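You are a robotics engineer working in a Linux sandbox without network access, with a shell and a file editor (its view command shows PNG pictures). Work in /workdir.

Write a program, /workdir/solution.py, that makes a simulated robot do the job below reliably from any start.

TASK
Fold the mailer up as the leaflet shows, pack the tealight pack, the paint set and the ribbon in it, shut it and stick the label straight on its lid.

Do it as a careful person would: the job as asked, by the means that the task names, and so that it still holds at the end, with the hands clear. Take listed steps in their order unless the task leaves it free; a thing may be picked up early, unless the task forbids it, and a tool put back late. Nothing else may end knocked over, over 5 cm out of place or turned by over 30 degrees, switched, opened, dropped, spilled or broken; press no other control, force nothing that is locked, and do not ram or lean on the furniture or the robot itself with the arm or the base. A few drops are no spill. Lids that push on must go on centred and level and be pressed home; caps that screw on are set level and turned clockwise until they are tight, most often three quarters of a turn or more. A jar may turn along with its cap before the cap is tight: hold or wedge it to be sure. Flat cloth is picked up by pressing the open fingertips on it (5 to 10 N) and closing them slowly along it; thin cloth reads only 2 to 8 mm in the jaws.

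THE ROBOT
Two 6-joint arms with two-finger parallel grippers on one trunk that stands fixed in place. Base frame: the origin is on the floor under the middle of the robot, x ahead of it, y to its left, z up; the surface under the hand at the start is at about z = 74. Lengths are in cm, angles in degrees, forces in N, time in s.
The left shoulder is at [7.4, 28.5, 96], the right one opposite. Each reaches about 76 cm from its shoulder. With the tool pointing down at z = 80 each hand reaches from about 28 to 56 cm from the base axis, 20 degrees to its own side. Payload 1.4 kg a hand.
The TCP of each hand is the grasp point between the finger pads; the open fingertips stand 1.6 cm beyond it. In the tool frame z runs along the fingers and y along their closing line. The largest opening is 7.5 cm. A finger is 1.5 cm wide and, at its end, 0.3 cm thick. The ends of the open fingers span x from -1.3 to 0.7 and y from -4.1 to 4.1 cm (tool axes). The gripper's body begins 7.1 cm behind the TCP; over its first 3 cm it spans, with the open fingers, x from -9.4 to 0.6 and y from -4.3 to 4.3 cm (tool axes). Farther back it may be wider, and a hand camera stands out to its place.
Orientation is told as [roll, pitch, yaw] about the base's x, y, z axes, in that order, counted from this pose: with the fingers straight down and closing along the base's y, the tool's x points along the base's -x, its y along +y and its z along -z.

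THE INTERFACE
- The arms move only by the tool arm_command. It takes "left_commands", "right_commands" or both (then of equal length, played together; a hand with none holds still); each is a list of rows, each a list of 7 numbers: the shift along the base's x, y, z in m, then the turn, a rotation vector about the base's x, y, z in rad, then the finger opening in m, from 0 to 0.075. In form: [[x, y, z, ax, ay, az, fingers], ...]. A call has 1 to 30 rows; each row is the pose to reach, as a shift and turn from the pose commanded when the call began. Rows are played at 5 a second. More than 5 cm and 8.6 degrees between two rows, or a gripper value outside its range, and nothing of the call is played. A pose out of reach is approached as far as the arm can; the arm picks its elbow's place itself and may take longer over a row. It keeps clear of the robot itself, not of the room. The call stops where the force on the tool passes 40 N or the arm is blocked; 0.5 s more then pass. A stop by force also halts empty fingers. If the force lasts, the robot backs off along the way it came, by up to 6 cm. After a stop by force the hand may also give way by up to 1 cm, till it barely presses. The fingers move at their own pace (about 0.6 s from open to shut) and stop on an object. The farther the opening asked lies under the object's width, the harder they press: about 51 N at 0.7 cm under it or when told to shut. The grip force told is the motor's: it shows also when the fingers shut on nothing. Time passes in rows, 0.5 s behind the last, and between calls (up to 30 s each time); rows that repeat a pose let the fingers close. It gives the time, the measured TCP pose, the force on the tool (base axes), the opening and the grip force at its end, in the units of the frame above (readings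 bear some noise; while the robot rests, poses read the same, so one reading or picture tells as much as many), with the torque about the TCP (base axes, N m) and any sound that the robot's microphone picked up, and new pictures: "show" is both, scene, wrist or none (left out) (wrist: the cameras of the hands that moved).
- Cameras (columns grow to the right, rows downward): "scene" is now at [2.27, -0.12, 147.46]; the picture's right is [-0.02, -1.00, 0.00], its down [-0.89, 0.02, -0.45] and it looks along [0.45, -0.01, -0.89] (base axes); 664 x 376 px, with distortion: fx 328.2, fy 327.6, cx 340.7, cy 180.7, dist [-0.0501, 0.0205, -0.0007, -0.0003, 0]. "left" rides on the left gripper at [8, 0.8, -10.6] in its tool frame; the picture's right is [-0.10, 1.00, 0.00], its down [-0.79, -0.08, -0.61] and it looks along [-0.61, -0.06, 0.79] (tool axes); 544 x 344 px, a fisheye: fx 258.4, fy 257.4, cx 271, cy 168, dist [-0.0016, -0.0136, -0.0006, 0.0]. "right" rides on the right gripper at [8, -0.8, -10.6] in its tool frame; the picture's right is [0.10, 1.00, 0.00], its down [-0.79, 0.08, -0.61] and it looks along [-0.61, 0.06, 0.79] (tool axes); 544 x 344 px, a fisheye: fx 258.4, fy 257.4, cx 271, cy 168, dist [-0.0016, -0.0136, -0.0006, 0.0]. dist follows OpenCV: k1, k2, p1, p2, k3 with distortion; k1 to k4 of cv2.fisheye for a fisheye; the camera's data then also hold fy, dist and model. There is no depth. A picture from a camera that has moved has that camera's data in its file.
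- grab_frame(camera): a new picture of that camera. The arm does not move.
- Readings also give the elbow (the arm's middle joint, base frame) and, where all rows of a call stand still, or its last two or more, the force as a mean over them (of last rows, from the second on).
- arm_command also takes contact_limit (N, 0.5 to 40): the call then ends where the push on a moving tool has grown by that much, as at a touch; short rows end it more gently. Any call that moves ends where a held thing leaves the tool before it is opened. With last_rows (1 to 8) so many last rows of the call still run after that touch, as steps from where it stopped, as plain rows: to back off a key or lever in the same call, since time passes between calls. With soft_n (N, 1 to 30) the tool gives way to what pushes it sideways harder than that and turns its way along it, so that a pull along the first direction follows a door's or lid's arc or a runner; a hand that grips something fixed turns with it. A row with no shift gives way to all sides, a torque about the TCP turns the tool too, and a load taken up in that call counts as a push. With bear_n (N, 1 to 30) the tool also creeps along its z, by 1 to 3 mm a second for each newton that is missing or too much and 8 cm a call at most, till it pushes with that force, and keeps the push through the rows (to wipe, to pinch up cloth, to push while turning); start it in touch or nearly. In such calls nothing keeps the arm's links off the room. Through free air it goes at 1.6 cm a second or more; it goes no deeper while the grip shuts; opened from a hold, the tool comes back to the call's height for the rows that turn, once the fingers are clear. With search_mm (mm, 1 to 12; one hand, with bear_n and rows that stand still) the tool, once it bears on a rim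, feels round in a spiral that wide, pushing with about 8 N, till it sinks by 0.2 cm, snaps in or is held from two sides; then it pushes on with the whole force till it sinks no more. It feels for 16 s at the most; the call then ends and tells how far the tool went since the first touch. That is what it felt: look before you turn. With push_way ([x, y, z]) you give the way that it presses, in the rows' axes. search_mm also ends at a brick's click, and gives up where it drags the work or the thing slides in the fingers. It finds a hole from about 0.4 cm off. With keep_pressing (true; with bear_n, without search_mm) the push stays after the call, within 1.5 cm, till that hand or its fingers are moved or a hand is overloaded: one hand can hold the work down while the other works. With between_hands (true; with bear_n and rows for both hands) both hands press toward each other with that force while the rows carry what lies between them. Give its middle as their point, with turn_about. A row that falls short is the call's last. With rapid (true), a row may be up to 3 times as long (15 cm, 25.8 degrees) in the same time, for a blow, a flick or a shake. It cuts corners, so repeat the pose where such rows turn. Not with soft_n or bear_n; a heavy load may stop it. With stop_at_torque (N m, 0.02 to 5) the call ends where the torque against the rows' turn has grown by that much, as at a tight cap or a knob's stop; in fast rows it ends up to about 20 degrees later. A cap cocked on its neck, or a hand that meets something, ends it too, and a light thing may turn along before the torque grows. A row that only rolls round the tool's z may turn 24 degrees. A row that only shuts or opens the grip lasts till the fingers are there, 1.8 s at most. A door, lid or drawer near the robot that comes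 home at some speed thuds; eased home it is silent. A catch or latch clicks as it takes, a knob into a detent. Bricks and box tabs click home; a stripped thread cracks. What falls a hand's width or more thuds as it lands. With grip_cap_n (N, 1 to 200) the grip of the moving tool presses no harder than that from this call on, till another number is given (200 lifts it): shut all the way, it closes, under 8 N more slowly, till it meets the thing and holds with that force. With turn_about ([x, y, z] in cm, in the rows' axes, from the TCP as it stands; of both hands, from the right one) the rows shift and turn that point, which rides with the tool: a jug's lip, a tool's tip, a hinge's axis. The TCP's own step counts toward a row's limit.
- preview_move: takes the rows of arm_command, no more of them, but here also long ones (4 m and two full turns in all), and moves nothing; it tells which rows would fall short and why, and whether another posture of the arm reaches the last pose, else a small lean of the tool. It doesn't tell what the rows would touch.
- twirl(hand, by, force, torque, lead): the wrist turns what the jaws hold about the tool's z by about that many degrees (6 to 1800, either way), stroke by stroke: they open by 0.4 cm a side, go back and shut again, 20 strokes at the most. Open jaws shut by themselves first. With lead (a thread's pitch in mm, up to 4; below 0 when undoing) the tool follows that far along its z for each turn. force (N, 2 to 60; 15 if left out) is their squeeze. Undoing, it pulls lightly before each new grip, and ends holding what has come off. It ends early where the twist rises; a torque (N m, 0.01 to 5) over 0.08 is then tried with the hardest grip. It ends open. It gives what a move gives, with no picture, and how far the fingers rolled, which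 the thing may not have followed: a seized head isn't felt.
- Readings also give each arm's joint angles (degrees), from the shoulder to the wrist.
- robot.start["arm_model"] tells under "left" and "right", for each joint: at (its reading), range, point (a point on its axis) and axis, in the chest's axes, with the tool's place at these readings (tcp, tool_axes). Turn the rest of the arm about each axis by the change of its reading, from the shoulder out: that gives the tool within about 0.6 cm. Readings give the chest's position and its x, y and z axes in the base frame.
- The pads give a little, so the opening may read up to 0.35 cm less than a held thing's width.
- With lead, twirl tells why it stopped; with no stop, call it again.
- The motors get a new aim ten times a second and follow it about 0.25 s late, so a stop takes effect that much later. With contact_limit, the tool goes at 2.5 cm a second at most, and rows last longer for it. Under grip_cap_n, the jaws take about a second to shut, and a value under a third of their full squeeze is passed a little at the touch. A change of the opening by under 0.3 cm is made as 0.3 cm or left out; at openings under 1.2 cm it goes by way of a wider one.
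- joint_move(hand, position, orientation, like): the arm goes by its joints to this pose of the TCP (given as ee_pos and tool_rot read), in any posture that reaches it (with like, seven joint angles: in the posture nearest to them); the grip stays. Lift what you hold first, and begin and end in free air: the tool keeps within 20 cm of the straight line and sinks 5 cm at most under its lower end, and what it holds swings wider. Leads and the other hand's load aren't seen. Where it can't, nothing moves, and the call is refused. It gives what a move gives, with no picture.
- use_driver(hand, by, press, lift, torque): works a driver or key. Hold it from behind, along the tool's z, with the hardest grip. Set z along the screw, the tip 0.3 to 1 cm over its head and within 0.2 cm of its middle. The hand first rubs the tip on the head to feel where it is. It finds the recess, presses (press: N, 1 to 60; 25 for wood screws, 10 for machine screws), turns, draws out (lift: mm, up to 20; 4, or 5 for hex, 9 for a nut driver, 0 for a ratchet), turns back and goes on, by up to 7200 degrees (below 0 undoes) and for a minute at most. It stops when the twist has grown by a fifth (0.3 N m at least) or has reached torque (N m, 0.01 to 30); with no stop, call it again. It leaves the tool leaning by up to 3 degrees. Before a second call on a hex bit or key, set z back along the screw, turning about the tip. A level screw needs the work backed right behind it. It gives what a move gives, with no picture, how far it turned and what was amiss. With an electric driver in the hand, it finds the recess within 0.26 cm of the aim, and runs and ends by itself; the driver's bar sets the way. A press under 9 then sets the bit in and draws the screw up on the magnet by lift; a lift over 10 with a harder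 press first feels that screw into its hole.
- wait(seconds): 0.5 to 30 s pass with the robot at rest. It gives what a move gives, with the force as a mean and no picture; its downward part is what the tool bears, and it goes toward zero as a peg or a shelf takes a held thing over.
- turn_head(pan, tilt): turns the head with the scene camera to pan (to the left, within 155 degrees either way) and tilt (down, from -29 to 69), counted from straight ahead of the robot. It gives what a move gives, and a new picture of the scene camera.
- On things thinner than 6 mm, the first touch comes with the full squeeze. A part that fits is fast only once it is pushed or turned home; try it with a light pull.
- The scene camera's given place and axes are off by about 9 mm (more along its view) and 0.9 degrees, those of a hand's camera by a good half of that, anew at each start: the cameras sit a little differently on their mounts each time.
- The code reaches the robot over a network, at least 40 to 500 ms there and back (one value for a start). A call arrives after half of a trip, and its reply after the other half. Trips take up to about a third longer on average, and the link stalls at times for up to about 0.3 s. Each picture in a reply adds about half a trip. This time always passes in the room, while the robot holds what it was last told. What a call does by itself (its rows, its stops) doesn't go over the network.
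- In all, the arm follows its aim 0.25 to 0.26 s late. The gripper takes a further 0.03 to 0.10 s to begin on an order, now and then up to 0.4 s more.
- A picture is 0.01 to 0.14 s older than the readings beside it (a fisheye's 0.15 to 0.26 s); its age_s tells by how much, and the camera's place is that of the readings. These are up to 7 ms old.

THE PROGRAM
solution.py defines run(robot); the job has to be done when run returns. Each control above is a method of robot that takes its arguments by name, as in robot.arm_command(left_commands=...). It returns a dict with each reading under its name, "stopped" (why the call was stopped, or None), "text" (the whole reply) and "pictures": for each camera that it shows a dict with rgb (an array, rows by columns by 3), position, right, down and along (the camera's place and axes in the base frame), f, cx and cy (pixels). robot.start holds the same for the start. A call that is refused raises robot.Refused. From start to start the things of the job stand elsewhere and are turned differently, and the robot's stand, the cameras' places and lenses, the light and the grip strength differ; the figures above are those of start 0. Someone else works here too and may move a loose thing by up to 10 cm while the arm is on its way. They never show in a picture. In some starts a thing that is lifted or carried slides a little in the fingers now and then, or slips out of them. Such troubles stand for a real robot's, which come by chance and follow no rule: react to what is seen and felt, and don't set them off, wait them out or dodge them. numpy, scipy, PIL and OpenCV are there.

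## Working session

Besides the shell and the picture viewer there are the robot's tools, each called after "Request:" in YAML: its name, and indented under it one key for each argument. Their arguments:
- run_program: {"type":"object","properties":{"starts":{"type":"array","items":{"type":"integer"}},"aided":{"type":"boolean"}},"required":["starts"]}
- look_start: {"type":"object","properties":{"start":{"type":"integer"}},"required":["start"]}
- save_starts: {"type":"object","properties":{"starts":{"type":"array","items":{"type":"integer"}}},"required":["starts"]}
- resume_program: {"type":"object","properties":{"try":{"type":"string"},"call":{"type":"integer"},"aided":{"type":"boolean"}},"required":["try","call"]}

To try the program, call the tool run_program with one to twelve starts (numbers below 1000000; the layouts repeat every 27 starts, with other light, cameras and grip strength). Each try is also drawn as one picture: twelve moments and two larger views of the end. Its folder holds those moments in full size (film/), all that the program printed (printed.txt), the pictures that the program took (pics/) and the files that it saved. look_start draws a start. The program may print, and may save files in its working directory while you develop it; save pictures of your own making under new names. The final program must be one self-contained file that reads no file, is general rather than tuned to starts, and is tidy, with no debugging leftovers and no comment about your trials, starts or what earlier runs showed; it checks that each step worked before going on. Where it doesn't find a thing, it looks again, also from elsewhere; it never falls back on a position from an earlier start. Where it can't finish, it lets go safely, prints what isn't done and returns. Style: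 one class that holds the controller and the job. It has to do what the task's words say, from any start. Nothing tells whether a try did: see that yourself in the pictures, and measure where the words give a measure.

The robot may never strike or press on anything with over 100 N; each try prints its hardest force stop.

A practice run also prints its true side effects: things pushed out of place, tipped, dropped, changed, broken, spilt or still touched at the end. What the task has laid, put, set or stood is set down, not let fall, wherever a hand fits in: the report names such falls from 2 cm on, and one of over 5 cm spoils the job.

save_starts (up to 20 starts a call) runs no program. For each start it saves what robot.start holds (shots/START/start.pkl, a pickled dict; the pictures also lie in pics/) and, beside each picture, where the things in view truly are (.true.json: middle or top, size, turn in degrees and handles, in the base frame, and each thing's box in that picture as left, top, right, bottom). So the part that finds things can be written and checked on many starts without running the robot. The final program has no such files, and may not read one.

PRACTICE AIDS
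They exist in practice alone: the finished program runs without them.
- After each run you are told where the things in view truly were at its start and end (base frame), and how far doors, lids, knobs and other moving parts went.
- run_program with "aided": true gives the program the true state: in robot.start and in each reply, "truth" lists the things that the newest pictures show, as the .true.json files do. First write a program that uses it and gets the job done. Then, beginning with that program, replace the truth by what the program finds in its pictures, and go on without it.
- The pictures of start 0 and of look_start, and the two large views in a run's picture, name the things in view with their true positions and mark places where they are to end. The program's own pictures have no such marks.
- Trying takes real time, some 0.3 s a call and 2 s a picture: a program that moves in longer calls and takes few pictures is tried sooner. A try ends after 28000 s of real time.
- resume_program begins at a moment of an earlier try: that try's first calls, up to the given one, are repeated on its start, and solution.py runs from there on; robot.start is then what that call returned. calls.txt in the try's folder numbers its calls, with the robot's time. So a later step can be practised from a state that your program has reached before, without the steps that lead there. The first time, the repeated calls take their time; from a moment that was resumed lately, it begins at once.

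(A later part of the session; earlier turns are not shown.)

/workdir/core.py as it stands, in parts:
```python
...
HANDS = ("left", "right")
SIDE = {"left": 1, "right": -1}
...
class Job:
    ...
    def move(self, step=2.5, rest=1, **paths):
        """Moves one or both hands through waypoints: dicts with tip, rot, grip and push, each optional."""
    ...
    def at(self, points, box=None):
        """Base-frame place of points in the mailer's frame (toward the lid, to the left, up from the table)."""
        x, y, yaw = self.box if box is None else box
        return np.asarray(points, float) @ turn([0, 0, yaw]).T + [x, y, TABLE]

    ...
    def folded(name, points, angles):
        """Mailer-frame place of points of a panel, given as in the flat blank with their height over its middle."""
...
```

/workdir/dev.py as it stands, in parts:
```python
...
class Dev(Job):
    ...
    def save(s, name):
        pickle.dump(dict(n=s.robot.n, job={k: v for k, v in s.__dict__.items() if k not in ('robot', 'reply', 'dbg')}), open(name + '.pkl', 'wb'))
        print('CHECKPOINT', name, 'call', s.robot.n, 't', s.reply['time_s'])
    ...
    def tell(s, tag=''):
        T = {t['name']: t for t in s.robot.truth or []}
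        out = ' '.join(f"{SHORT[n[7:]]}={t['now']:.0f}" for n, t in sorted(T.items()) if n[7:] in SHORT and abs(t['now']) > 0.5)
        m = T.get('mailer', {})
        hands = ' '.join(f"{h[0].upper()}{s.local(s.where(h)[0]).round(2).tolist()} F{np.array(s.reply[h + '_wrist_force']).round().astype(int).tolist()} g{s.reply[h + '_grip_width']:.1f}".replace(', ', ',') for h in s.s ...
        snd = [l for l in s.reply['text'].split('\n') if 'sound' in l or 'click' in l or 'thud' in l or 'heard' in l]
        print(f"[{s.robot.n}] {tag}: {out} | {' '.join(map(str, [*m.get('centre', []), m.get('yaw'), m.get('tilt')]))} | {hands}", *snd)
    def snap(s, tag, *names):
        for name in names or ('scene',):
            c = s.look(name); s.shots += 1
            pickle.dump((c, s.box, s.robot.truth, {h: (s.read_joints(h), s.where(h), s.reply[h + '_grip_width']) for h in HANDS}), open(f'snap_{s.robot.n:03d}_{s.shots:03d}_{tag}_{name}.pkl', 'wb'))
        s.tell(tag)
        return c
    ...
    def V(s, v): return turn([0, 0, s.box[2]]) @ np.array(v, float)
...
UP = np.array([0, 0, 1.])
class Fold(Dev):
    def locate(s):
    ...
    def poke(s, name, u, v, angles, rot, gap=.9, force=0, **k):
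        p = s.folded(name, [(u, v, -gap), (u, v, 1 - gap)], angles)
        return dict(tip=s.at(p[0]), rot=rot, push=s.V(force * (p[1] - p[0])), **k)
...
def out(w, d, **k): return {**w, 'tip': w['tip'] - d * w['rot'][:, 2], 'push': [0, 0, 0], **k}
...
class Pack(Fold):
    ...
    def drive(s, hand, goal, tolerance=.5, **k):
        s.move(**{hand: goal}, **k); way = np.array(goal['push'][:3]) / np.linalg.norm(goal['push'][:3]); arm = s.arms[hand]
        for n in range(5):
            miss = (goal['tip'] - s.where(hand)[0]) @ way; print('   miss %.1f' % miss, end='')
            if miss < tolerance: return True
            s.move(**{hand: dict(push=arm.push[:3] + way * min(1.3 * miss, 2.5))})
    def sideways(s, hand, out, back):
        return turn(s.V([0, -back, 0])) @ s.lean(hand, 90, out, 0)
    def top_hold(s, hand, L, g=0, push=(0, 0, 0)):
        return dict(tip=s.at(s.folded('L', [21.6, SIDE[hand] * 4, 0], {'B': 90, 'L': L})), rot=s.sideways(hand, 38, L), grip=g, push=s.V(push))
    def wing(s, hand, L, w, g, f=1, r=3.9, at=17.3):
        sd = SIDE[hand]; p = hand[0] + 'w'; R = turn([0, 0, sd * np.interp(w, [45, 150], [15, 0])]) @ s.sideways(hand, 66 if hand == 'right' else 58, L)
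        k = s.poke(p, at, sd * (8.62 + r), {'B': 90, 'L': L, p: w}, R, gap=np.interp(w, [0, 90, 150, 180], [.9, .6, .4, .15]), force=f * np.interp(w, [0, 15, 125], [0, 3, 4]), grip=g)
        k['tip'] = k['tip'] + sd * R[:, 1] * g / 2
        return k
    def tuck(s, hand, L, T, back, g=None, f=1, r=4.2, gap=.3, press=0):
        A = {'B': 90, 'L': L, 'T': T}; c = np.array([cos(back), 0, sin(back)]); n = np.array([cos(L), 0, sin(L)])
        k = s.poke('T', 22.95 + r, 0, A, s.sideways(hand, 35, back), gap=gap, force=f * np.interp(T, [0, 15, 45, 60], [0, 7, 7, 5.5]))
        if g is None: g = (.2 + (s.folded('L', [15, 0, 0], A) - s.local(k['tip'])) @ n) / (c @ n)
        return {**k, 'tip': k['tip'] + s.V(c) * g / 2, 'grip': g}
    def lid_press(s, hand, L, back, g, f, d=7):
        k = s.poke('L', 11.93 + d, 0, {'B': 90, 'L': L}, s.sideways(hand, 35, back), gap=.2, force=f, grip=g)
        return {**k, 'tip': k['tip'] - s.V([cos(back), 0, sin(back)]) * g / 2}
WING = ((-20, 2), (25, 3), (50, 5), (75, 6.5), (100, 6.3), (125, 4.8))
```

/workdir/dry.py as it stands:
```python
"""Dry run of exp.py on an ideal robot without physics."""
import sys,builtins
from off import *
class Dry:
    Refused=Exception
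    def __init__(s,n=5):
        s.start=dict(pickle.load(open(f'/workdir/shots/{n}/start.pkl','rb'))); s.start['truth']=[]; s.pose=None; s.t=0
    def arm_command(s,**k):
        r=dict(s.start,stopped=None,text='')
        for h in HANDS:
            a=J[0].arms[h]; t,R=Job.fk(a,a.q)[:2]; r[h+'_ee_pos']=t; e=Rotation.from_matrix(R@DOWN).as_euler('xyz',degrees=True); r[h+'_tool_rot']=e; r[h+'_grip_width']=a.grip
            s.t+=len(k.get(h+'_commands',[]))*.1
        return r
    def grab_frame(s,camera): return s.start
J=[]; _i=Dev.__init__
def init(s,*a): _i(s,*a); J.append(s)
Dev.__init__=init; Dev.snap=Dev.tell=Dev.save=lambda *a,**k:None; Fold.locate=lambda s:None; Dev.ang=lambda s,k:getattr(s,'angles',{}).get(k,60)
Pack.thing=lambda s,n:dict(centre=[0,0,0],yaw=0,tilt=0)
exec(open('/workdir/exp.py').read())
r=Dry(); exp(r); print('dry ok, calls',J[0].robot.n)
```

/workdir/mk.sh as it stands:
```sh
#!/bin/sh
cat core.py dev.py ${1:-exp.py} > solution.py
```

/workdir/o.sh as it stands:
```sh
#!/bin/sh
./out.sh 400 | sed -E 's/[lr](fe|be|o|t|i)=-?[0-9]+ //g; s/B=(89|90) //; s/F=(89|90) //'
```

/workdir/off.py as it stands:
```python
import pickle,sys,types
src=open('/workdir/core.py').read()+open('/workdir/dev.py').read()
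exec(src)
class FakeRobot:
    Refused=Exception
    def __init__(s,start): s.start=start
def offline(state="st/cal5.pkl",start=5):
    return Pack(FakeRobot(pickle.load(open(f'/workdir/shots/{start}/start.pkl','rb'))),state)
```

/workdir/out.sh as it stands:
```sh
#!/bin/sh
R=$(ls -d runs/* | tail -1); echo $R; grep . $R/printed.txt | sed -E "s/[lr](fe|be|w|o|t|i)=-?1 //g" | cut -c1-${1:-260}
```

Request:
resume_program:
  try: "048_start5"
  call: 290
  aided: true

```text
start 5: the program ran to its end; ended at 676 s after 48 calls; force stops 0; side effects: parcel flap is still touched; picture: runs/054_start5/film.png
truly, at the start (base frame, cm): mailer middle [42.6, -3.6, 74.1], turned -86.0 degrees; tealight pack middle [42.2, -40.5, 75.9], turned -73.0 degrees; mailer inside top [43.0, -3.6, 74.3], turned -86.0 degrees; paint set middle [50.9, -38.3, 75.9], turned -80.0 degrees; ribbon middle [59.6, -36.1, 75.8], turned -76.0 degrees; label middle [54.5, 31.0, 81.5], turned -90.0 degrees; mailer left front ear middle [33.0, 7.7, 74.1], turned to -0.0 degrees (shut 90.0, open 0.0); mailer front wall middle [33.8, -4.3, 74.1], turned to -0.0 degrees (shut 90.0, open 0.0); mailer left outer wall middle [41.6, 9.4, 74.1], turned to -0.0 degrees (shut 90.0, open 0.0); mailer left wall top middle [41.3, 12.8, 74.1], turned to 0.0 degrees (shut 90.0, open 0.0); mailer left inner wall middle [41.0, 16.3, 74.1], turned to 0.0 degrees (shut 90.0, open 0.0); mailer left back ear middle [50.3, 9.0, 74.1], turned to 0.0 degrees (shut 90.0, open 0.0); mailer right front ear middle [34.9, -16.2, 74.1], turned to -0.0 degrees (shut 90.0, open 0.0); mailer back wall middle [51.4, -2.9, 74.1], turned to -0.0 degrees (shut 90.0, open 0.0); mailer right outer wall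 middle [43.6, -16.6, 74.1], turned to -0.0 degrees (shut 90.0, open 0.0); mailer right wall top middle [43.8, -20.0, 74.1], turned to 0.0 degrees (shut 90.0, open 0.0)
truly, at the end (base frame, cm): mailer middle [37.2, -3.4, 75.3], turned -97.0 degrees; tealight pack middle [38.4, 2.3, 76.4], turned -5.0 degrees; mailer inside top [37.6, -3.5, 75.4], turned -97.0 degrees; paint set middle [37.5, -9.3, 76.3], turned -5.0 degrees; ribbon middle [37.1, -3.7, 76.4], turned -74.0 degrees; label middle [54.5, 31.0, 81.5], turned -90.0 degrees; mailer lid middle [43.0, -4.1, 85.7], turned to 22.9 degrees (shut 90.0, open 0.0); mailer tuck flap middle [39.6, -3.7, 89.6], turned to 109.8 degrees (shut 90.0, open 0.0); mailer right wall top middle [37.4, -13.0, 81.5], turned to 93.9 degrees (shut 90.0, open 0.0); mailer right lid wing middle [40.8, -14.8, 85.6], turned to 22.6 degrees (shut 90.0, open 0.0); mailer back wall middle [43.4, -4.1, 77.2], turned to 90.1 degrees (shut 90.0, open 0.0); mailer right inner wall middle [36.8, -12.6, 78.4], turned to 85.4 degrees (shut 90.0, open 0.0); mailer right outer wall middle [36.7, -13.3, 78.4], turned to 89.6 degrees (shut 90.0, open 0.0); mailer front wall middle [32.4, -2.8, 79.6], turned to 89.5 degrees (shut 90.0, open 0.0); mailer left lid wing middle [41.7, 4.7, 85.3], turned to 92.1 degrees (shut 90.0, open 0.0); mailer left wall top middle [39.6, 5.9, 81.5], turned to 87.1 degrees (shut 90.0, open 0.0)
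truly, parts that move: mailer left front ear turns from 90 (shut) to 0 (open) degrees: -0 at the start, -0 to -0 on the way, -0 at the end; mailer front wall turns from 90 (shut) to 0 (open) degrees: -0 at the start, -0 to 89.5 on the way, 89.5 at the end; mailer left outer wall turns from 90 (shut) to 0 (open) degrees: -0 at the start, -0 to 89.6 on the way, 89.6 at the end; mailer left wall top turns from 90 (shut) to 0 (open) degrees: 0 at the start, 0 to 87.2 on the way, 87.1 at the end; mailer left inner wall turns from 90 (shut) to 0 (open) degrees: 0 at the start, 0 to 92.3 on the way, 92.3 at the end; mailer left back ear turns from 90 (shut) to 0 (open) degrees: 0 at the start, 0 to 0 on the way, 0 at the end; mailer right front ear turns from 90 (shut) to 0 (open) degrees: -0 at the start, -0 to -0 on the way, -0 at the end; mailer back wall turns from 90 (shut) to 0 (open) degrees: -0 at the start, -0 to 91.2 on the way, 90.1 at the end
```

```bash
cd /workdir && ./o.sh | sed -E 's/( +miss -?[0-9.]+)+//'
```

```text
runs/054_start5
[40.37 -6.05 -0.57]
[293] held: B=91 L=4 rw=2 T=-1 | 40.5 -6.1 74.2 -90.0 0 | L[8.75,11.75,12.12] F[-1,1,0] g2.1 R[5.14,-7.61,11.23] F[0,-1,7] g0.2
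[294] w25: lw=26 L=4 rw=3 T=-1 | 40.4 -6.2 74.1 -90.0 0 | L[4.96,12.35,11.72] F[3,0,0] g3.0 R[5.1,-7.58,11.23] F[0,-2,6] g0.2
[295] w50: lw=36 L=4 rw=4 T=-1 | 40.3 -6.2 74.1 -89.0 0 | L[4.98,12.2,11.83] F[2,2,0] g5.0 R[5.08,-7.56,11.21] F[0,-2,6] g0.2
[296] w75: lw=74 L=4 rw=5 T=-1 | 40.2 -6.2 74.2 -89.0 0 | L[4.32,10.47,11.77] F[0,3,0] g6.5 R[5.05,-7.54,11.2] F[-1,-2,7] g0.2
[297] w100: lw=107 L=4 rw=3 T=-1 | 40.4 -6.1 74.2 -90.0 0 | L[4.25,8.38,12.05] F[-2,2,0] g6.2 R[5.1,-7.55,11.2] F[1,-2,7] g0.2
[298] w125: lw=138 L=4 rw=2 T=-1 | 40.6 -6.0 74.2 -91.0 0 | L[4.75,6.5,12.37] F[-1,1,-1] g4.8 R[5.12,-7.56,11.23] F[1,0,6] g0.2
[299] squeezed: lw=172 L=4 rw=2 T=-1 | 40.8 -6.1 74.1 -90.0 0 | L[4.74,6.37,12.2] F[-3,4,2] g0.5 R[5.3,-7.59,11.2] F[2,-1,5] g0.2
[300] released: lw=92 L=4 rw=2 T=-1 | 40.8 -6.1 74.1 -91.0 0 | L[5.24,14.92,11.64] F[2,0,0] g6.5 R[5.29,-7.58,11.21] F[1,-1,6] g0.2
[301] behind T: B=91 lw=92 L=28 rw=2 T=-1 | 40.8 -6.1 74.1 -91.0 0 | L[3.42,0.1,20.14] F[-1,1,0] g5.9 R[3.37,-7.56,10.58] F[0,-2,6] g0.2
CHECKPOINT behindT2 call 301 t 615.2
[302] T20: B=91 lw=92 L=30 rw=2 T=14 | 40.4 -5.8 74.1 -89.0 0 | L[0.21,0.5,18.29] F[7,0,4] g5.9
[303] T45: B=91 lw=92 L=30 rw=2 T=35 | 40.4 -5.8 74.1 -89.0 0 | L[-0.34,0.51,17.35] F[4,0,7] g5.9
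[304] T75: B=91 lw=92 L=30 rw=2 T=71 | 40.4 -5.8 74.1 -89.0 0 | L[-0.35,0.62,15.55] F[1,1,7] g5.9
[305] T90: B=91 lw=92 L=30 rw=2 T=100 | 40.4 -5.8 74.2 -89.0 0 | L[-0.1,0.76,13.84] F[-2,0,5] g5.9
[306] V105: B=91 lw=92 L=30 rw=2 T=112 | 40.5 -5.8 74.1 -90.0 0 | L[-0.67,0.68,12.97] F[0,0,10] g4.3
STOP stopped in row 3 (left hand): the held thing left the tool; the commanded pose is now the measured one
[308] V125: B=91 lw=92 L=30 rw=2 T=139 | 40.6 -5.8 74.1 -90.0 0 | L[0.04,0.66,12.82] F[2,0,7] g2.7
STOP stopped in row 3 (left hand): the held thing left the tool; the commanded pose is now the measured one
[310] V150: B=91 lw=92 L=29 rw=2 T=159 | 40.7 -5.8 74.1 -90.0 0 | L[0.54,0.67,12.68] F[4,-3,6] g1.5
[311] open: B=91 lw=92 L=29 rw=2 T=114 | 40.6 -5.8 74.1 -90.0 0 | L[-0.4,0.34,14.08] F[-2,2,0] g3.2
[312] deep: B=91 lw=92 L=29 rw=2 T=162 | 40.5 -5.8 74.1 -90.0 0 | L[0.94,0.29,12.27] F[2,0,4] g1.6
[313] flat: B=91 lw=92 L=29 rw=2 T=172 | 40.5 -5.7 74.1 -90.0 0 | L[1.33,0.32,12.27] F[2,0,3] g0.8
[314] up: lw=92 L=12 rw=2 T=172 | 40.5 -5.7 74.2 -90.0 0 | L[3.48,0.53,12.99] F[0,1,5] g0.8 R[4.67,-7.27,11.23] F[-2,-1,3] g0.2
CHECKPOINT flatT call 314 t 638.1
[316] behind w: lw=92 L=12 rw=7 T=172 | 40.5 -5.7 74.1 -90.0 0 | L[3.43,0.52,13.0] F[-1,-1,6] g0.8 R[8.18,-11.85,12.29] F[1,0,0] g2.1
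[317] w25: B=91 lw=92 L=12 rw=24 T=172 | 40.3 -5.7 74.1 -91.0 0 | L[3.2,0.49,13.0] F[-2,0,7] g0.8 R[4.29,-12.52,11.47] F[3,1,1] g3.0
[318] w50: B=91 lw=92 L=12 rw=38 T=172 | 40.2 -5.6 74.1 -92.0 0 | L[3.12,0.5,12.96] F[-2,2,6] g0.8 R[4.0,-12.17,11.53] F[3,-1,-1] g5.0
[319] w75: B=91 lw=92 L=12 rw=64 T=172 | 40.2 -5.6 74.1 -92.0 0 | L[3.1,0.51,12.96] F[0,0,7] g0.8 R[3.86,-10.57,11.47] F[0,-2,1] g6.5
[320] T open: B=91 lw=92 L=12 rw=40 T=111 | 39.9 -4.3 74.1 -99.0 0 | L[0.91,0.4,15.39] F[0,-1,0] g4.1 R[3.69,-10.24,11.56] F[-1,0,0] g6.5
[321] w100: B=91 lw=92 L=13 rw=39 T=112 | 39.9 -3.5 74.1 -100.0 0 | L[0.84,0.43,15.38] F[0,0,0] g4.1 R[3.98,-8.34,11.94] F[1,-2,0] g6.2
[322] w125: B=91 lw=92 L=14 rw=31 T=113 | 39.9 -2.9 74.1 -100.0 0 | L[0.81,0.46,15.39] F[0,0,0] g4.1 R[4.45,-6.49,12.41] F[-1,-1,1] g4.8
[323] squeezed: B=91 lw=92 L=14 rw=31 T=112 | 39.9 -2.9 74.1 -100.0 0 | L[0.81,0.45,15.41] F[0,-1,0] g4.1 R[4.38,-6.28,11.45] F[-1,1,0] g0.0
[325] released: B=91 lw=92 L=13 rw=31 T=114 | 39.7 -2.9 74.1 -103.0 0 | L[0.76,0.42,15.49] F[0,-1,0] g4.1 R[4.76,-15.07,11.49] F[-2,1,0] g6.5
[326] V: B=91 lw=92 L=17 rw=30 T=136 | 39.7 -2.9 74.1 -103.0 0 | L[0.21,0.1,12.75] F[2,-1,2] g4.1
CHECKPOINT vee call 326 t 657.5
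[327] L45: B=91 lw=92 L=20 rw=28 T=142 | 39.7 -2.9 74.1 -103.0 0 | L[-0.13,-0.13,11.81] F[2,1,1] g4.2
[328] L55: B=91 lw=92 L=25 rw=26 T=140 | 38.5 -3.0 74.1 -97.0 0 | L[-1.16,-0.32,10.51] F[2,-1,2] g4.2
[329] L62: B=91 lw=92 L=28 rw=23 T=139 | 37.9 -3.1 74.1 -94.0 0 | L[-1.59,-0.47,9.83] F[1,0,2] g4.2
[330] L68: B=91 lw=92 L=32 rw=20 T=143 | 37.9 -3.1 74.2 -94.0 0 | L[-1.43,-0.55,9.64] F[0,0,3] g4.2
[331] L74: B=91 lw=92 L=36 rw=15 T=146 | 37.9 -3.1 74.1 -94.0 0 | L[-1.26,-0.57,9.29] F[0,2,5] g4.2
[333] in: B=91 lw=92 L=36 rw=15 T=146 | 37.9 -3.1 74.1 -94.0 0 | L[-1.26,-0.57,9.29] F[0,2,5] g4.2
CHECKPOINT tucked call 333 t 665.4
[334] P74: B=91 lw=92 L=36 rw=15 T=123 | 37.2 -3.1 74.1 -95.0 0 | L[-3.29,-0.58,8.65] F[2,0,2] g5.0
[335] P77: B=91 lw=92 L=22 rw=23 T=110 | 37.0 -3.1 74.1 -97.0 0 | L[-3.98,-0.79,9.4] F[-2,1,9] g7.5
[336] P85: lw=92 L=22 rw=23 T=110 | 37.0 -3.1 74.7 -97.0 6 | L[-3.07,-0.91,9.76] F[0,1,14] g7.5
[337] P90: lw=92 L=35 rw=20 T=110 | 37.2 -3.1 75.7 -97.0 16 | L[-2.44,-1.16,9.28] F[-1,0,18] g7.5
STOP stopped in row 6 (left hand): the arm was blocked (hand on something outside); the commanded pose is now the measured one
move(left=j.lid_press('left', L, b, g, f, d), rest=2); j.tell('P%d' % L)
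                                                                                                                                 ~~~~~~^^^^^^^^^^^^^^^^^^^^^^^^^^^^^^^^^^^^^^^^^^^^^^^^^
  File "solution.py", line 216, in move
    return self.play({hand: poses + poses[-1:] * rest for hand, poses in rows.items()}, **options)
           ~~~~~~~~~^^^^^^^^^^^^^^^^^^^^^^^^^^^^^^^^^^^^^^^^^^^^^^^^^^^^^^^^^^^^^^^^^^^^^^^^^^^^^^
  File "solution.py", line 236, in play
    raise Failed(stop)
<run_path>.Failed: stopped in row 6 (left hand): the arm was blocked (hand on something outside); the commanded pose is now the measured one
```

```bash
cd /workdir && cp runs/054_start5/flatT.pkl st/ && cat > exp.py <<'E'
def exp(robot):
    j = Pack(robot, '/workdir/st/flatT.pkl'); j.show = HANDS
    side = lambda h, w, d, **k: dict(w, tip=w['tip'] + j.V([0, d * SIDE[h], 0]), **k)
    def release(h, L): j.move(**{h: [j.wing(h, L, 100, 6, 0), j.wing(h, L, 50, 6.5, 0), side(h, j.wing(h, L, 50, 6.5, 0), 3)]})
    def H(L, g=0, P=6): return dict(tip=j.at(j.folded('L', [16.5, -7.3, 0], {'B': 90, 'L': L})), rot=j.sideways('right', 60, L), grip=g, push=[0, 0, -P])
    w = H(12, 5, 0); r = j.wing('right', 12, -30, 2, 0)
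    j.move(right=w, rest=2); j.move(right=[side('right', w, 9), side('right', r, 4), r]); j.tell('behind w')
    for w, g in WING[1:]: j.drive('right', j.wing('right', 12, w, g)); j.tell('w%d' % w)
    j.move(right=j.wing('right', 12, 140, 3, f=1, r=3.5), rest=3); j.tell('squeezed'); release('right', 12); j.snap('released', 'right'); j.show = ['left']
    j.move(left=[dict(tip=j.at(j.folded('L', [19.4, 0, .3], {'B': 90, 'L': 45})), rot=j.sideways('left', 35, 38), push=[0, 0, -6])], rest=2); j.tell('L45')
    j.move(left=[j.tuck('left', 45, 150, 30, f=0, r=3.7), j.tuck('left', 45, 130, 15, f=0, r=3.7)], rest=2); j.tell('V'); j.save('vee')
    for L in (55, 62, 68, 74): j.move(left=j.tuck('left', L, 130, L - 30, f=0, r=3.7), rest=2); j.tell('L%d' % L)
    j.snap('in', 'scene', 'right'); j.save('tucked')
    for L, b, g, f, d in ((74, 35, 5, 2, 8), (77, 15, 7.5, 3, 8), (85, 5, 7.5, 6, 8), (90, 5, 7.5, 10, 8), (90, 5, 7.5, 18, 8)): j.move(left=j.lid_press('left', L, b, g, f, d), rest=2); j.tell('P%d' % L)
    w = j.lid_press('left', 90, 5, 7.5, 0); j.move(left=[w, out(w, 12)], rest=5); j.snap('off', 'scene', 'right'); j.save('shut')
E
python3 dry.py && ./mk.sh
```

```text
   miss 0.0   miss 0.0   miss -0.0   miss -0.0   miss 0.0dry ok, calls 335
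```

Request:
resume_program:
  try: "054_start5"
  call: 314
  aided: true

```text
start 5: the program ran to its end; ended at 680 s after 26 calls; force stops 0; side effects: parcel lid is still touched; picture: runs/055_start5/film.png
truly, at the start (base frame, cm): mailer middle [42.6, -3.6, 74.1], turned -86.0 degrees; tealight pack middle [42.2, -40.5, 75.9], turned -73.0 degrees; mailer inside top [43.0, -3.6, 74.3], turned -86.0 degrees; paint set middle [50.9, -38.3, 75.9], turned -80.0 degrees; ribbon middle [59.6, -36.1, 75.8], turned -76.0 degrees; label middle [54.5, 31.0, 81.5], turned -90.0 degrees; mailer left front ear middle [33.0, 7.7, 74.1], turned to -0.0 degrees (shut 90.0, open 0.0); mailer front wall middle [33.8, -4.3, 74.1], turned to -0.0 degrees (shut 90.0, open 0.0); mailer left outer wall middle [41.6, 9.4, 74.1], turned to -0.0 degrees (shut 90.0, open 0.0); mailer left wall top middle [41.3, 12.8, 74.1], turned to 0.0 degrees (shut 90.0, open 0.0); mailer left inner wall middle [41.0, 16.3, 74.1], turned to 0.0 degrees (shut 90.0, open 0.0); mailer left back ear middle [50.3, 9.0, 74.1], turned to 0.0 degrees (shut 90.0, open 0.0); mailer right front ear middle [34.9, -16.2, 74.1], turned to -0.0 degrees (shut 90.0, open 0.0); mailer back wall middle [51.4, -2.9, 74.1], turned to -0.0 degrees (shut 90.0, open 0.0); mailer right outer wall middle [43.6, -16.6, 74.1], turned to -0.0 degrees (shut 90.0, open 0.0); mailer right wall top middle [43.8, -20.0, 74.1], turned to 0.0 degrees (shut 90.0, open 0.0)
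truly, at the end (base frame, cm): mailer middle [34.4, -3.6, 74.2], turned -96.0 degrees; tealight pack middle [36.0, 2.0, 75.3], turned -6.0 degrees; mailer inside top [34.8, -3.7, 74.3], turned -96.0 degrees; paint set middle [34.2, -9.5, 75.3], turned -8.0 degrees; ribbon middle [34.5, -3.8, 75.2], turned -77.0 degrees; label middle [54.5, 31.0, 81.5], turned -90.0 degrees; mailer tuck flap middle [34.4, -3.6, 89.7], turned to 104.3 degrees (shut 90.0, open 0.0); mailer left lid wing middle [37.0, 4.7, 85.3], turned to 92.1 degrees (shut 90.0, open 0.0); mailer lid middle [38.3, -4.1, 85.9], turned to 14.2 degrees (shut 90.0, open 0.0); mailer left wall top middle [35.3, 5.8, 80.5], turned to 87.1 degrees (shut 90.0, open 0.0); mailer right lid wing middle [35.3, -13.8, 85.3], turned to 54.9 degrees (shut 90.0, open 0.0); mailer left inner wall middle [35.3, 5.5, 77.4], turned to 92.3 degrees (shut 90.0, open 0.0); mailer left outer wall middle [35.4, 6.2, 77.4], turned to 89.6 degrees (shut 90.0, open 0.0); mailer front wall middle [28.7, -3.0, 77.2], turned to 89.5 degrees (shut 90.0, open 0.0); mailer back wall middle [39.9, -4.2, 77.4], turned to 90.7 degrees (shut 90.0, open 0.0); mailer right wall top middle [33.2, -13.1, 80.4], turned to 94.8 degrees (shut 90.0, open 0.0)
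truly, parts that move: mailer left front ear turns from 90 (shut) to 0 (open) degrees: -0 at the start, -0 to -0 on the way, -0 at the end; mailer front wall turns from 90 (shut) to 0 (open) degrees: -0 at the start, -0 to 89.5 on the way, 89.5 at the end; mailer left outer wall turns from 90 (shut) to 0 (open) degrees: -0 at the start, -0 to 89.6 on the way, 89.6 at the end; mailer left wall top turns from 90 (shut) to 0 (open) degrees: 0 at the start, 0 to 87.2 on the way, 87.1 at the end; mailer left inner wall turns from 90 (shut) to 0 (open) degrees: 0 at the start, 0 to 92.3 on the way, 92.3 at the end; mailer left back ear turns from 90 (shut) to 0 (open) degrees: 0 at the start, 0 to 0 on the way, 0 at the end; mailer right front ear turns from 90 (shut) to 0 (open) degrees: -0 at the start, -0 to -0 on the way, -0 at the end; mailer back wall turns from 90 (shut) to 0 (open) degrees: -0 at the start, -0 to 91.2 on the way, 90.7 at the end
```

```bash
cd /workdir && ./o.sh | sed -E 's/( +miss -?[0-9.]+)+//'
```

```text
runs/055_start5
[316] behind w: lw=92 L=12 rw=7 T=172 | 40.5 -5.7 74.1 -90.0 0 | L[3.43,0.5,13.0] F[-2,1,5] g0.8 R[8.2,-11.84,12.39] F[1,-2,0] g2.1
[317] w25: B=91 lw=92 L=12 rw=24 T=172 | 40.3 -5.7 74.1 -91.0 0 | L[3.2,0.51,12.97] F[-2,1,6] g0.8 R[4.35,-12.5,11.52] F[2,0,0] g3.0
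[318] w50: B=91 lw=92 L=12 rw=38 T=172 | 40.2 -5.6 74.1 -92.0 0 | L[3.09,0.52,12.98] F[-2,1,6] g0.8 R[4.05,-12.11,11.54] F[3,-3,-1] g5.0
[319] w75: B=91 lw=92 L=12 rw=64 T=172 | 40.2 -5.6 74.1 -92.0 0 | L[3.07,0.52,12.98] F[-2,1,5] g0.8 R[3.82,-10.58,11.42] F[-1,-2,0] g6.5
[320] w100: B=91 lw=92 L=12 rw=86 T=172 | 40.2 -5.6 74.1 -92.0 0 | L[3.07,0.52,12.98] F[-1,0,7] g0.8 R[4.25,-8.89,11.74] F[-2,-2,1] g6.2
[321] w125: lw=92 L=12 rw=115 T=172 | 40.2 -5.5 74.2 -91.0 0 | L[3.21,0.59,13.0] F[-1,1,6] g0.8 R[4.34,-7.36,11.56] F[-2,-4,0] g4.8
[322] squeezed: lw=92 L=12 rw=115 T=172 | 40.5 -5.2 74.2 -90.0 0 | L[3.45,0.83,12.99] F[0,2,7] g0.8 R[4.47,-7.12,11.35] F[-3,-4,0] g3.0
[324] released: lw=92 L=12 rw=63 T=172 | 40.5 -5.2 74.1 -90.0 0 | L[3.44,0.83,12.99] F[0,1,6] g0.8 R[5.1,-15.6,11.52] F[-1,1,0] g6.5
[325] L45: lw=92 L=24 rw=61 T=172 | 40.4 -5.2 75.0 -90.0 9 | L[-0.1,0.67,13.38] F[-4,4,21] g0.9
[326] V: B=91 lw=92 L=19 rw=60 T=142 | 39.0 -6.2 74.2 -91.0 0 | L[-0.2,-0.42,12.01] F[-1,1,2] g3.8
CHECKPOINT vee call 326 t 657.9
[327] L55: B=91 lw=92 L=21 rw=60 T=143 | 38.0 -6.1 74.3 -91.0 1 | L[-1.15,-0.37,10.8] F[0,-1,0] g3.7
[328] L62: B=91 lw=92 L=22 rw=60 T=149 | 38.0 -6.2 74.3 -91.0 2 | L[-0.72,-0.58,10.64] F[2,0,4] g3.8
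[329] L68: B=91 lw=92 L=22 rw=59 T=156 | 38.0 -6.2 74.4 -91.0 3 | L[-0.36,-0.63,10.96] F[2,3,5] g3.8
[330] L74: B=91 lw=92 L=23 rw=58 T=164 | 38.0 -6.2 74.5 -91.0 4 | L[0.14,-0.73,11.42] F[2,1,7] g3.8
[332] in: B=91 lw=92 L=23 rw=57 T=164 | 38.0 -6.2 74.5 -91.0 4 | L[0.14,-0.73,11.42] F[2,1,7] g3.8
CHECKPOINT tucked call 332 t 664.5
[333] P74: B=91 lw=92 L=23 rw=56 T=130 | 37.8 -6.3 74.5 -90.0 5 | L[-2.01,-0.86,10.49] F[3,2,7] g5.0
[334] P77: B=91 lw=92 L=18 rw=56 T=109 | 36.5 -6.4 74.2 -94.0 0 | L[-4.01,-0.95,9.6] F[-1,0,8] g7.5
[335] P85: lw=92 L=17 rw=56 T=109 | 36.5 -6.5 74.6 -94.0 4 | L[-3.21,-1.03,9.96] F[-1,2,16] g7.5
[336] P90: lw=92 L=24 rw=55 T=113 | 36.6 -6.5 75.1 -94.0 10 | L[-2.72,-1.09,9.65] F[-2,3,21] g7.5
[337] P90: lw=92 L=24 rw=55 T=113 | 36.6 -6.5 75.0 -94.0 9 | L[-3.04,-0.64,8.68] F[-2,0,26] g7.5
[340] off: B=91 lw=92 L=14 rw=55 T=104 | 34.4 -3.6 74.2 -96.0 1 | L[-6.56,6.98,15.82] F[0,-1,0] g7.5
CHECKPOINT shut call 340 t 678.9
```

```bash
cd /workdir && cat >> dev.py <<'E'
def side_hold(s, hand, L, g=0, P=6): return dict(tip=s.at(s.folded('L', [16.5, 7.1 * SIDE[hand], 0], {'B': 90, 'L': L})), rot=s.sideways(hand, 60, L), grip=g, push=[0, 0, -P])
def unwing(s, hand, L, w): return s.poke(hand[0] + 'w', 17.8, SIDE[hand] * 12.4, {'B': 90, 'L': L, hand[0] + 'w': w}, s.sideways(hand, np.interp(w, [20, 90], [35, 20]), 30), gap=-.8, grip=0)
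Pack.side_hold = side_hold; Pack.unwing = unwing
E
cat > exp.py <<'E'
def exp(robot):
    j = Pack(robot, '/workdir/st/packed.pkl'); j.show = HANDS; j.locate(); print(j.box)
    side = lambda h, w, d, **k: dict(w, tip=w['tip'] + j.V([0, d * SIDE[h], 0]), **k)
    def release(h, L): j.move(**{h: [j.wing(h, L, 125, 4.4, 0), j.wing(h, L, 100, 6, 0), j.wing(h, L, 60, 6.5, 0), side(h, j.wing(h, L, 60, 6.5, 0), 3)]})
    H = j.side_hold
    def fold(h):
        for w, g in WING[1:]: j.drive(h, j.wing(h, 5, w, g))
        j.tell('w'); j.move(**{h: j.wing(h, 5, 180, 0, f=0, r=2.4)}, rest=3); j.tell('squeezed'); release(h, 5); j.tell('released')
    w = H('left', 0, 7, 0); r = j.wing('right', 5, -40, 2, 0)
    j.move(left=[side('left', w, 11, free=1), w], right=[side('right', r, 6, free=1)]); j.move(left=[H('left', 3, 5, 0), H('left', 5, 0, 0)], rest=3, grip_cap_n=200); j.move(left=H('left', 5), right=r); j.tell('held')
    fold('right')
    u = j.unwing('right', 5, 130); a = dict(u, tip=u['tip'] + j.V([-5, 0, 2]))
    j.move(right=[side('right', a, 9), a, u] + [j.unwing('right', 5, w) for w in (100, 70, 45, 20)], rest=2); j.tell('unfolded')
    w = H('right', 12, 7, 0); u = j.unwing('right', 5, 50)
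    j.move(right=[u, side('right', u, 6), side('right', w, 10), w]); j.tell('round'); j.move(right=H('right', 5, 0, 0), rest=3); j.move(right=H('right', 5)); j.tell('held')
    w = H('left', 5, 5, 0); r = j.wing('left', 5, -40, 2, 0)
    j.move(left=w, rest=2); j.move(left=[side('left', w, 9), side('left', r, 4), r]); fold('left')
    t = j.tuck('left', 30, -35, 0, 5.8, 0)
    j.move(right=[H('right', 30), {}], left=[side('left', t, 13), t]); j.tell('behind T'); j.save('behindT2')
    for T in (20, 45, 75, 90): j.drive('left', j.tuck('left', 30, T, 0, 5.8)); j.tell('T%d' % T)
    for T, r, b, P in ((105, 3.8, 0, 7), (120, 3.6, 0, 3)): j.move(left={**j.tuck('left', 30, T, b, r=r), 'push': [0, 0, -P]}, rest=2); j.tell('V%d' % T)
    V = lambda L, P=1: {**j.tuck('left', L, 120, L - 30, r=3.6), 'push': [0, 0, -P]}
    j.move(left=V(15, 3), right=H('right', 15, 0, 3), rest=2); j.tell('up'); j.save('vee')
    w = H('right', 15, 5, 0); r = j.wing('right', 15, -40, 2, 0)
    j.move(right=w, rest=2); j.move(right=[side('right', w, 9), side('right', r, 4), r]); j.tell('behind w')
    j.move(right=[j.wing('right', 15, w, g, 0) for w, g in WING[1:5]], rest=2); j.tell('w in')
    w = j.wing('right', 15, 60, 6.5, 0); j.move(right=[w, side('right', w, 4)]); j.snap('released', 'right'); j.show = ['left']
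    for L in (30, 45, 55, 62, 68, 74): j.move(left=V(L), rest=2); j.tell('L%d' % L)
    j.snap('in', 'scene', 'right'); j.save('tucked')
    for L, b, g, f, d in ((74, 35, 5, 2, 8), (77, 15, 7.5, 3, 8), (85, 5, 7.5, 6, 8), (90, 5, 7.5, 10, 8), (90, 5, 7.5, 18, 8)): j.move(left=j.lid_press('left', L, b, g, f, d), rest=2); j.tell('P%d' % L)
    w = j.lid_press('left', 90, 5, 7.5, 0); j.move(left=[w, out(w, 12)], rest=5); j.snap('off', 'scene', 'right'); j.save('shut')
E
python3 dry.py
```

```text
[40.37 -6.05 -0.57]
   miss -0.0   miss 0.0   miss 0.0   miss 0.0   miss 0.0   miss -0.0   miss 0.0   miss -0.0   miss -0.0   miss 0.0   miss 0.0   miss -0.0   miss 0.0   miss 0.0dry ok, calls 337
```

```bash
cd /workdir && ./mk.sh
```

```text
(no output)
```

Request:
resume_program:
  try: "048_start5"
  call: 290
  aided: true

```text
start 5: the program ran to its end; ended at 690 s after 52 calls; force stops 0; side effects: none; picture: runs/056_start5/film.png
truly, at the start (base frame, cm): mailer middle [42.6, -3.6, 74.1], turned -86.0 degrees; tealight pack middle [42.2, -40.5, 75.9], turned -73.0 degrees; mailer inside top [43.0, -3.6, 74.3], turned -86.0 degrees; paint set middle [50.9, -38.3, 75.9], turned -80.0 degrees; ribbon middle [59.6, -36.1, 75.8], turned -76.0 degrees; label middle [54.5, 31.0, 81.5], turned -90.0 degrees; mailer left front ear middle [33.0, 7.7, 74.1], turned to -0.0 degrees (shut 90.0, open 0.0); mailer front wall middle [33.8, -4.3, 74.1], turned to -0.0 degrees (shut 90.0, open 0.0); mailer left outer wall middle [41.6, 9.4, 74.1], turned to -0.0 degrees (shut 90.0, open 0.0); mailer left wall top middle [41.3, 12.8, 74.1], turned to 0.0 degrees (shut 90.0, open 0.0); mailer left inner wall middle [41.0, 16.3, 74.1], turned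 to 0.0 degrees (shut 90.0, open 0.0); mailer left back ear middle [50.3, 9.0, 74.1], turned to 0.0 degrees (shut 90.0, open 0.0); mailer right front ear middle [34.9, -16.2, 74.1], turned to -0.0 degrees (shut 90.0, open 0.0); mailer back wall middle [51.4, -2.9, 74.1], turned to -0.0 degrees (shut 90.0, open 0.0); mailer right outer wall middle [43.6, -16.6, 74.1], turned to -0.0 degrees (shut 90.0, open 0.0); mailer right wall top middle [43.8, -20.0, 74.1], turned to 0.0 degrees (shut 90.0, open 0.0)
truly, at the end (base frame, cm): mailer middle [34.1, -13.3, 74.1], turned 2.0 degrees; tealight pack middle [28.7, -14.7, 75.3], turned 91.0 degrees; mailer inside top [34.1, -12.9, 74.3], turned 2.0 degrees; paint set middle [39.3, -14.1, 75.3], turned 91.0 degrees; ribbon middle [34.6, -16.1, 75.2], turned 25.0 degrees; label middle [54.5, 31.0, 81.5], turned -90.0 degrees; mailer right wall top middle [43.6, -13.0, 80.5], turned to 81.3 degrees (shut 90.0, open 0.0); mailer lid middle [34.0, -8.9, 85.8], turned to 11.2 degrees (shut 90.0, open 0.0); mailer right lid wing middle [43.0, -11.0, 85.4], turned to 85.3 degrees (shut 90.0, open 0.0); mailer tuck flap middle [34.1, -10.8, 93.9], turned to 0.9 degrees (shut 90.0, open 0.0); mailer right inner wall middle [43.3, -13.0, 77.5], turned to 97.9 degrees (shut 90.0, open 0.0); mailer right outer wall middle [44.0, -13.0, 77.3], turned to 89.6 degrees (shut 90.0, open 0.0); mailer front wall middle [34.3, -19.0, 77.3], turned to 89.5 degrees (shut 90.0, open 0.0); mailer back wall middle [34.0, -7.7, 77.3], turned to 91.2 degrees (shut 90.0, open 0.0); mailer left lid wing middle [23.0, -9.3, 85.8], turned to 1.4 degrees (shut 90.0, open 0.0); project board middle [50.9, -38.3, 74.4], turned -76.0 degrees
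truly, parts that move: mailer left front ear turns from 90 (shut) to 0 (open) degrees: -0 at the start, -0 to -0 on the way, -0 at the end; mailer front wall turns from 90 (shut) to 0 (open) degrees: -0 at the start, -0 to 89.5 on the way, 89.5 at the end; mailer left outer wall turns from 90 (shut) to 0 (open) degrees: -0 at the start, -0 to 89.6 on the way, 89.6 at the end; mailer left wall top turns from 90 (shut) to 0 (open) degrees: 0 at the start, 0 to 87.2 on the way, 86.9 at the end; mailer left inner wall turns from 90 (shut) to 0 (open) degrees: 0 at the start, 0 to 92.4 on the way, 92.4 at the end; mailer left back ear turns from 90 (shut) to 0 (open) degrees: 0 at the start, 0 to 0 on the way, 0 at the end; mailer right front ear turns from 90 (shut) to 0 (open) degrees: -0 at the start, -0 to -0 on the way, -0 at the end; mailer back wall turns from 90 (shut) to 0 (open) degrees: -0 at the start, -0 to 91.2 on the way, 91.2 at the end
```

```bash
cd /workdir && ./o.sh | sed -E 's/( +miss -?[0-9.]+)+//'
```

```text
runs/056_start5
[40.37 -6.05 -0.57]
[293] held: B=91 L=3 rw=8 T=-1 | 40.8 -6.0 74.2 -90.0 0 | L[5.12,7.3,10.63] F[2,0,3] g0.2 R[9.53,-11.41,12.33] F[1,-1,0] g1.9
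[298] w: L=3 rw=131 T=-1 | 40.4 -6.0 74.1 -91.0 0 | L[4.88,7.26,10.59] F[0,1,4] g0.2 R[4.74,-6.69,12.26] F[-3,-1,0] g4.8
[299] squeezed: L=4 rw=172 T=-1 | 40.6 -5.9 74.1 -92.0 0 | L[5.03,7.31,10.6] F[2,1,4] g0.2 R[4.81,-6.58,12.13] F[-3,-2,3] g0.4
[300] released: B=91 L=4 rw=94 T=-1 | 40.6 -5.9 74.1 -91.0 0 | L[5.03,7.31,10.6] F[0,1,5] g0.2 R[5.54,-15.02,11.87] F[-1,1,1] g6.5
[301] unfolded: B=91 L=3 rw=21 | 40.6 -5.9 74.1 -91.0 0 | L[4.99,7.31,10.6] F[0,1,5] g0.2 R[3.15,-11.71,12.23] F[-2,1,0] g0.0
[302] round: B=91 L=3 rw=102 | 40.7 -6.0 74.1 -90.0 0 | L[5.05,7.34,10.6] F[1,0,4] g0.2 R[3.76,-7.14,10.72] F[-1,-1,-1] g7.0
[304] held: B=91 lw=-2 L=1 rw=105 | 41.3 -6.1 74.2 -87.0 0 | L[5.35,7.49,10.64] F[1,-1,4] g0.2 R[4.31,-7.2,10.39] F[-3,0,5] g5.3
[311] w: B=91 L=1 rw=124 T=-1 | 39.5 -8.6 74.2 -69.0 0 | L[5.27,5.9,13.37] F[-1,0,0] g4.8 R[4.68,-7.41,10.36] F[-1,2,4] g5.3
[312] squeezed: B=91 L=1 rw=124 T=-1 | 39.5 -8.6 74.1 -69.0 0 | L[4.82,6.16,11.74] F[-1,1,0] g0.0 R[4.68,-7.41,10.36] F[-1,1,5] g5.3
[313] released: B=91 lw=2 L=1 rw=128 T=-1 | 39.2 -9.0 74.1 -66.0 0 | L[5.21,14.78,11.68] F[1,0,-1] g6.5 R[4.7,-7.39,10.35] F[-2,0,4] g5.3
[314] behind T: B=91 lw=2 L=24 rw=123 T=-1 | 38.5 -8.2 74.1 -72.0 0 | L[3.36,0.09,20.15] F[-2,1,0] g5.9 R[2.07,-7.69,9.15] F[0,-1,3] g5.3
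CHECKPOINT behindT2 call 314 t 644.4
[315] T20: B=91 lw=2 L=26 rw=125 T=4 | 37.7 -8.0 74.1 -68.0 0 | L[-1.42,0.77,17.36] F[3,0,2] g5.9 R[1.75,-7.3,9.03] F[-1,0,2] g5.3
[316] T45: B=91 L=27 rw=126 T=2 | 37.7 -8.1 74.1 -66.0 0 | L[-1.19,1.01,16.39] F[2,0,5] g5.9 R[1.75,-7.31,8.97] F[0,0,2] g5.3
[317] T75: B=91 L=28 rw=128 T=2 | 37.7 -8.3 74.1 -65.0 0 | L[-0.16,0.92,14.65] F[1,2,3] g5.9 R[1.88,-7.38,8.91] F[-1,0,4] g5.3
[318] T90: B=91 L=28 rw=128 T=2 | 37.7 -8.4 74.1 -65.0 0 | L[0.71,0.98,13.58] F[2,0,2] g5.9 R[1.92,-7.39,8.91] F[0,0,2] g5.3
[319] V105: B=91 L=28 rw=128 T=2 | 37.7 -8.4 74.1 -65.0 0 | L[0.06,1.05,12.56] F[2,1,4] g4.6 R[1.92,-7.4,8.89] F[-2,-1,2] g5.3
[320] V120: B=91 L=28 rw=128 T=2 | 37.7 -8.4 74.1 -65.0 0 | L[0.29,0.89,12.12] F[0,2,0] g4.0 R[1.93,-7.42,8.9] F[-1,0,2] g5.3
[321] up: B=91 L=17 rw=145 | 37.9 -10.9 74.2 -50.0 0 | L[1.7,0.81,12.94] F[-3,1,0] g4.0 R[3.84,-7.45,9.87] F[-2,0,2] g5.2
CHECKPOINT vee call 321 t 655.4
[323] behind w: B=91 L=13 rw=164 T=-8 | 43.1 -15.9 75.5 -47.0 10 | L[1.71,0.81,12.94] F[-3,2,-1] g4.0 R[8.24,-11.49,12.59] F[1,-1,-1] g5.2
[324] w in: B=91 L=13 rw=86 T=-1 | 38.4 -14.7 74.2 -54.0 0 | L[1.73,0.81,12.94] F[-2,1,-1] g4.0 R[4.09,-9.27,11.77] F[0,0,0] g6.2
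[326] released: B=91 L=11 rw=86 T=-1 | 38.4 -14.7 74.1 -54.0 0 | L[1.73,0.81,12.94] F[-2,1,-1] g4.0 R[4.56,-16.07,11.73] F[0,0,0] g6.5
[327] L30: B=91 L=12 rw=86 | 38.4 -14.7 74.2 -54.0 0 | L[0.01,0.23,12.5] F[1,1,0] g4.0
[328] L45: B=91 L=17 rw=86 T=1 | 37.0 -13.6 74.1 -34.0 0 | L[-1.47,0.32,10.78] F[1,0,0] g4.0
[329] L55: B=91 L=16 rw=86 T=1 | 35.5 -13.1 74.1 -17.0 0 | L[-2.37,0.4,9.31] F[1,-1,0] g4.0
[330] L62: B=91 L=14 rw=85 T=1 | 34.7 -13.0 74.2 -8.0 0 | L[-2.86,0.44,8.36] F[1,0,0] g4.0
[331] L68: B=91 L=14 rw=85 T=1 | 34.3 -13.1 74.2 -3.0 1 | L[-3.12,0.4,7.59] F[0,0,1] g4.0
[332] L74: B=91 L=13 rw=85 T=1 | 34.1 -13.3 74.2 1.0 2 | L[-3.15,0.33,6.62] F[0,0,1] g4.0
[334] in: B=91 L=13 rw=85 T=1 | 34.1 -13.3 74.2 1.0 2 | L[-3.15,0.33,6.62] F[0,0,1] g4.0
CHECKPOINT tucked call 334 t 674.8
[335] P74: B=91 L=11 rw=85 | 34.1 -13.3 74.1 2.0 0 | L[-5.29,0.8,5.67] F[-1,0,-1] g5.0
[336] P77: B=91 L=11 rw=85 | 34.1 -13.3 74.1 2.0 0 | L[-7.35,1.25,5.71] F[-1,1,1] g7.5
[337] P85: B=91 L=11 rw=85 | 34.1 -13.3 74.1 2.0 0 | L[-8.43,2.55,4.28] F[0,0,0] g7.5
[338] P90: B=91 L=11 rw=85 | 34.1 -13.3 74.1 2.0 0 | L[-9.24,3.92,2.18] F[0,0,0] g7.5
[339] P90: B=91 L=11 rw=85 | 34.1 -13.3 74.1 2.0 0 | L[-10.78,5.93,0.49] F[0,0,6] g7.5
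[342] off: B=91 L=11 rw=85 T=1 | 34.1 -13.3 74.1 2.0 0 | L[-6.1,6.92,15.9] F[0,0,0] g7.5
CHECKPOINT shut call 342 t 689.2
```

```bash
cd /workdir && cat > exp.py <<'E'
def exp(robot):
    j = Pack(robot, '/workdir/st/packed.pkl'); j.show = HANDS; j.locate(); print(j.box)
    side = lambda h, w, d, **k: dict(w, tip=w['tip'] + j.V([0, d * SIDE[h], 0]), **k)
    def release(h, L, at=17.3): j.move(**{h: [j.wing(h, L, 125, 4.4, 0, at=at), j.wing(h, L, 100, 6, 0), j.wing(h, L, 60, 6.5, 0), side(h, j.wing(h, L, 60, 6.5, 0), 3)]})
    S = j.side_hold
    w = S('right', 0, 7, 0); r = j.wing('left', 5, -40, 2, 0)
    j.move(right=[side('right', w, 11, free=1), w], left=[side('left', r, 6, free=1)]); j.move(right=[S('right', 3, 5, 0), S('right', 5, 0, 0)], rest=3, grip_cap_n=200); j.move(right=S('right', 5), left=r); j.tell('held')
    for w, g in WING[1:]: j.drive('left', j.wing('left', 5, w, g))
    j.move(left=j.wing('left', 5, 180, 0, f=0, r=2.4), rest=3); j.tell('squeezed'); release('left', 5); j.tell('released')
    w = j.top_hold('left', 5, 4); hi = dict(w, tip=w['tip'] + 3 * UP)
    j.move(left=[side('left', hi, 12), hi, w]); j.move(left=j.top_hold('left', 5), rest=2); j.move(left=j.top_hold('left', 5, push=(0, 0, -6))); j.tell('top')
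    w = S('right', 5, 5, 0); r = j.wing('right', 5, -40, 2, 0)
    j.move(right=w, rest=2); j.move(right=[side('right', w, 9), side('right', r, 4), r])
    for w, g in WING[1:]: j.drive('right', j.wing('right', 5, w, g))
    H = lambda L, w, g, P=0: {**j.wing('right', L, w, g, f=0, r=2.6, at=15.8), 'push': [0, 0, -P]}
    j.move(right=H(5, 145, 1.8)); j.tell('loose')
    j.move(left=j.top_hold('left', 33, push=(0, 0, -6)), right=H(33, 145, 1.8, 2)); j.tell('L33')
    w = j.top_hold('left', 30, 5); t = j.tuck('left', 30, -35, 0, 5.8, 0); hi = dict(w, tip=w['tip'] - 2.5 * w['rot'][:, 2] + UP)
    j.move(right=H(30, 145, 1.8, 5), left=w, rest=2); j.move(left=[hi, side('left', hi, 8), side('left', t, 12), t]); j.tell('behind T'); j.save('behindT3')
    j.move(right=H(30, 180, 0, 6), rest=1); j.tell('flat')
    for T in (20, 45, 75, 90): j.drive('left', j.tuck('left', 30, T, 0, 5.8)); j.tell('T%d' % T)
    j.move(right=H(30, 125, 3, 2), left={**j.tuck('left', 30, 105, 0, r=3.8), 'push': [0, 0, -6]}); j.tell('V')
    release('right', 30, 15.8); j.tell('released'); j.show = ['left']
    V = lambda L, P=1: {**j.tuck('left', L, 122, L - 30, r=3.6), 'push': [0, 0, -P]}
    j.move(left=V(30, 3), rest=2); j.tell('V'); j.save('vee')
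    for L in (45, 55, 62, 68, 74): j.move(left=V(L), rest=2); j.tell('L%d' % L)
    j.snap('in', 'scene', 'right'); j.save('tucked')
    for L, b, g, f, d in ((74, 35, 5, 2, 8), (77, 15, 7.5, 3, 8), (85, 5, 7.5, 6, 8), (90, 5, 7.5, 10, 8), (90, 5, 7.5, 18, 8)): j.move(left=j.lid_press('left', L, b, g, f, d), rest=2); j.tell('P%d' % L)
    w = j.lid_press('left', 90, 5, 7.5, 0); j.move(left=[w, out(w, 12)], rest=5); j.snap('off', 'scene', 'right'); j.save('shut')
E
python3 dry.py && ./mk.sh
```

```text
[40.37 -6.05 -0.57]
   miss -0.0   miss -0.0   miss 0.0   miss 0.0   miss 0.0   miss 0.0   miss -0.0   miss -0.0   miss 0.0   miss 0.0   miss 0.0   miss 0.0   miss 0.0   miss 0.0dry ok, calls 333
```

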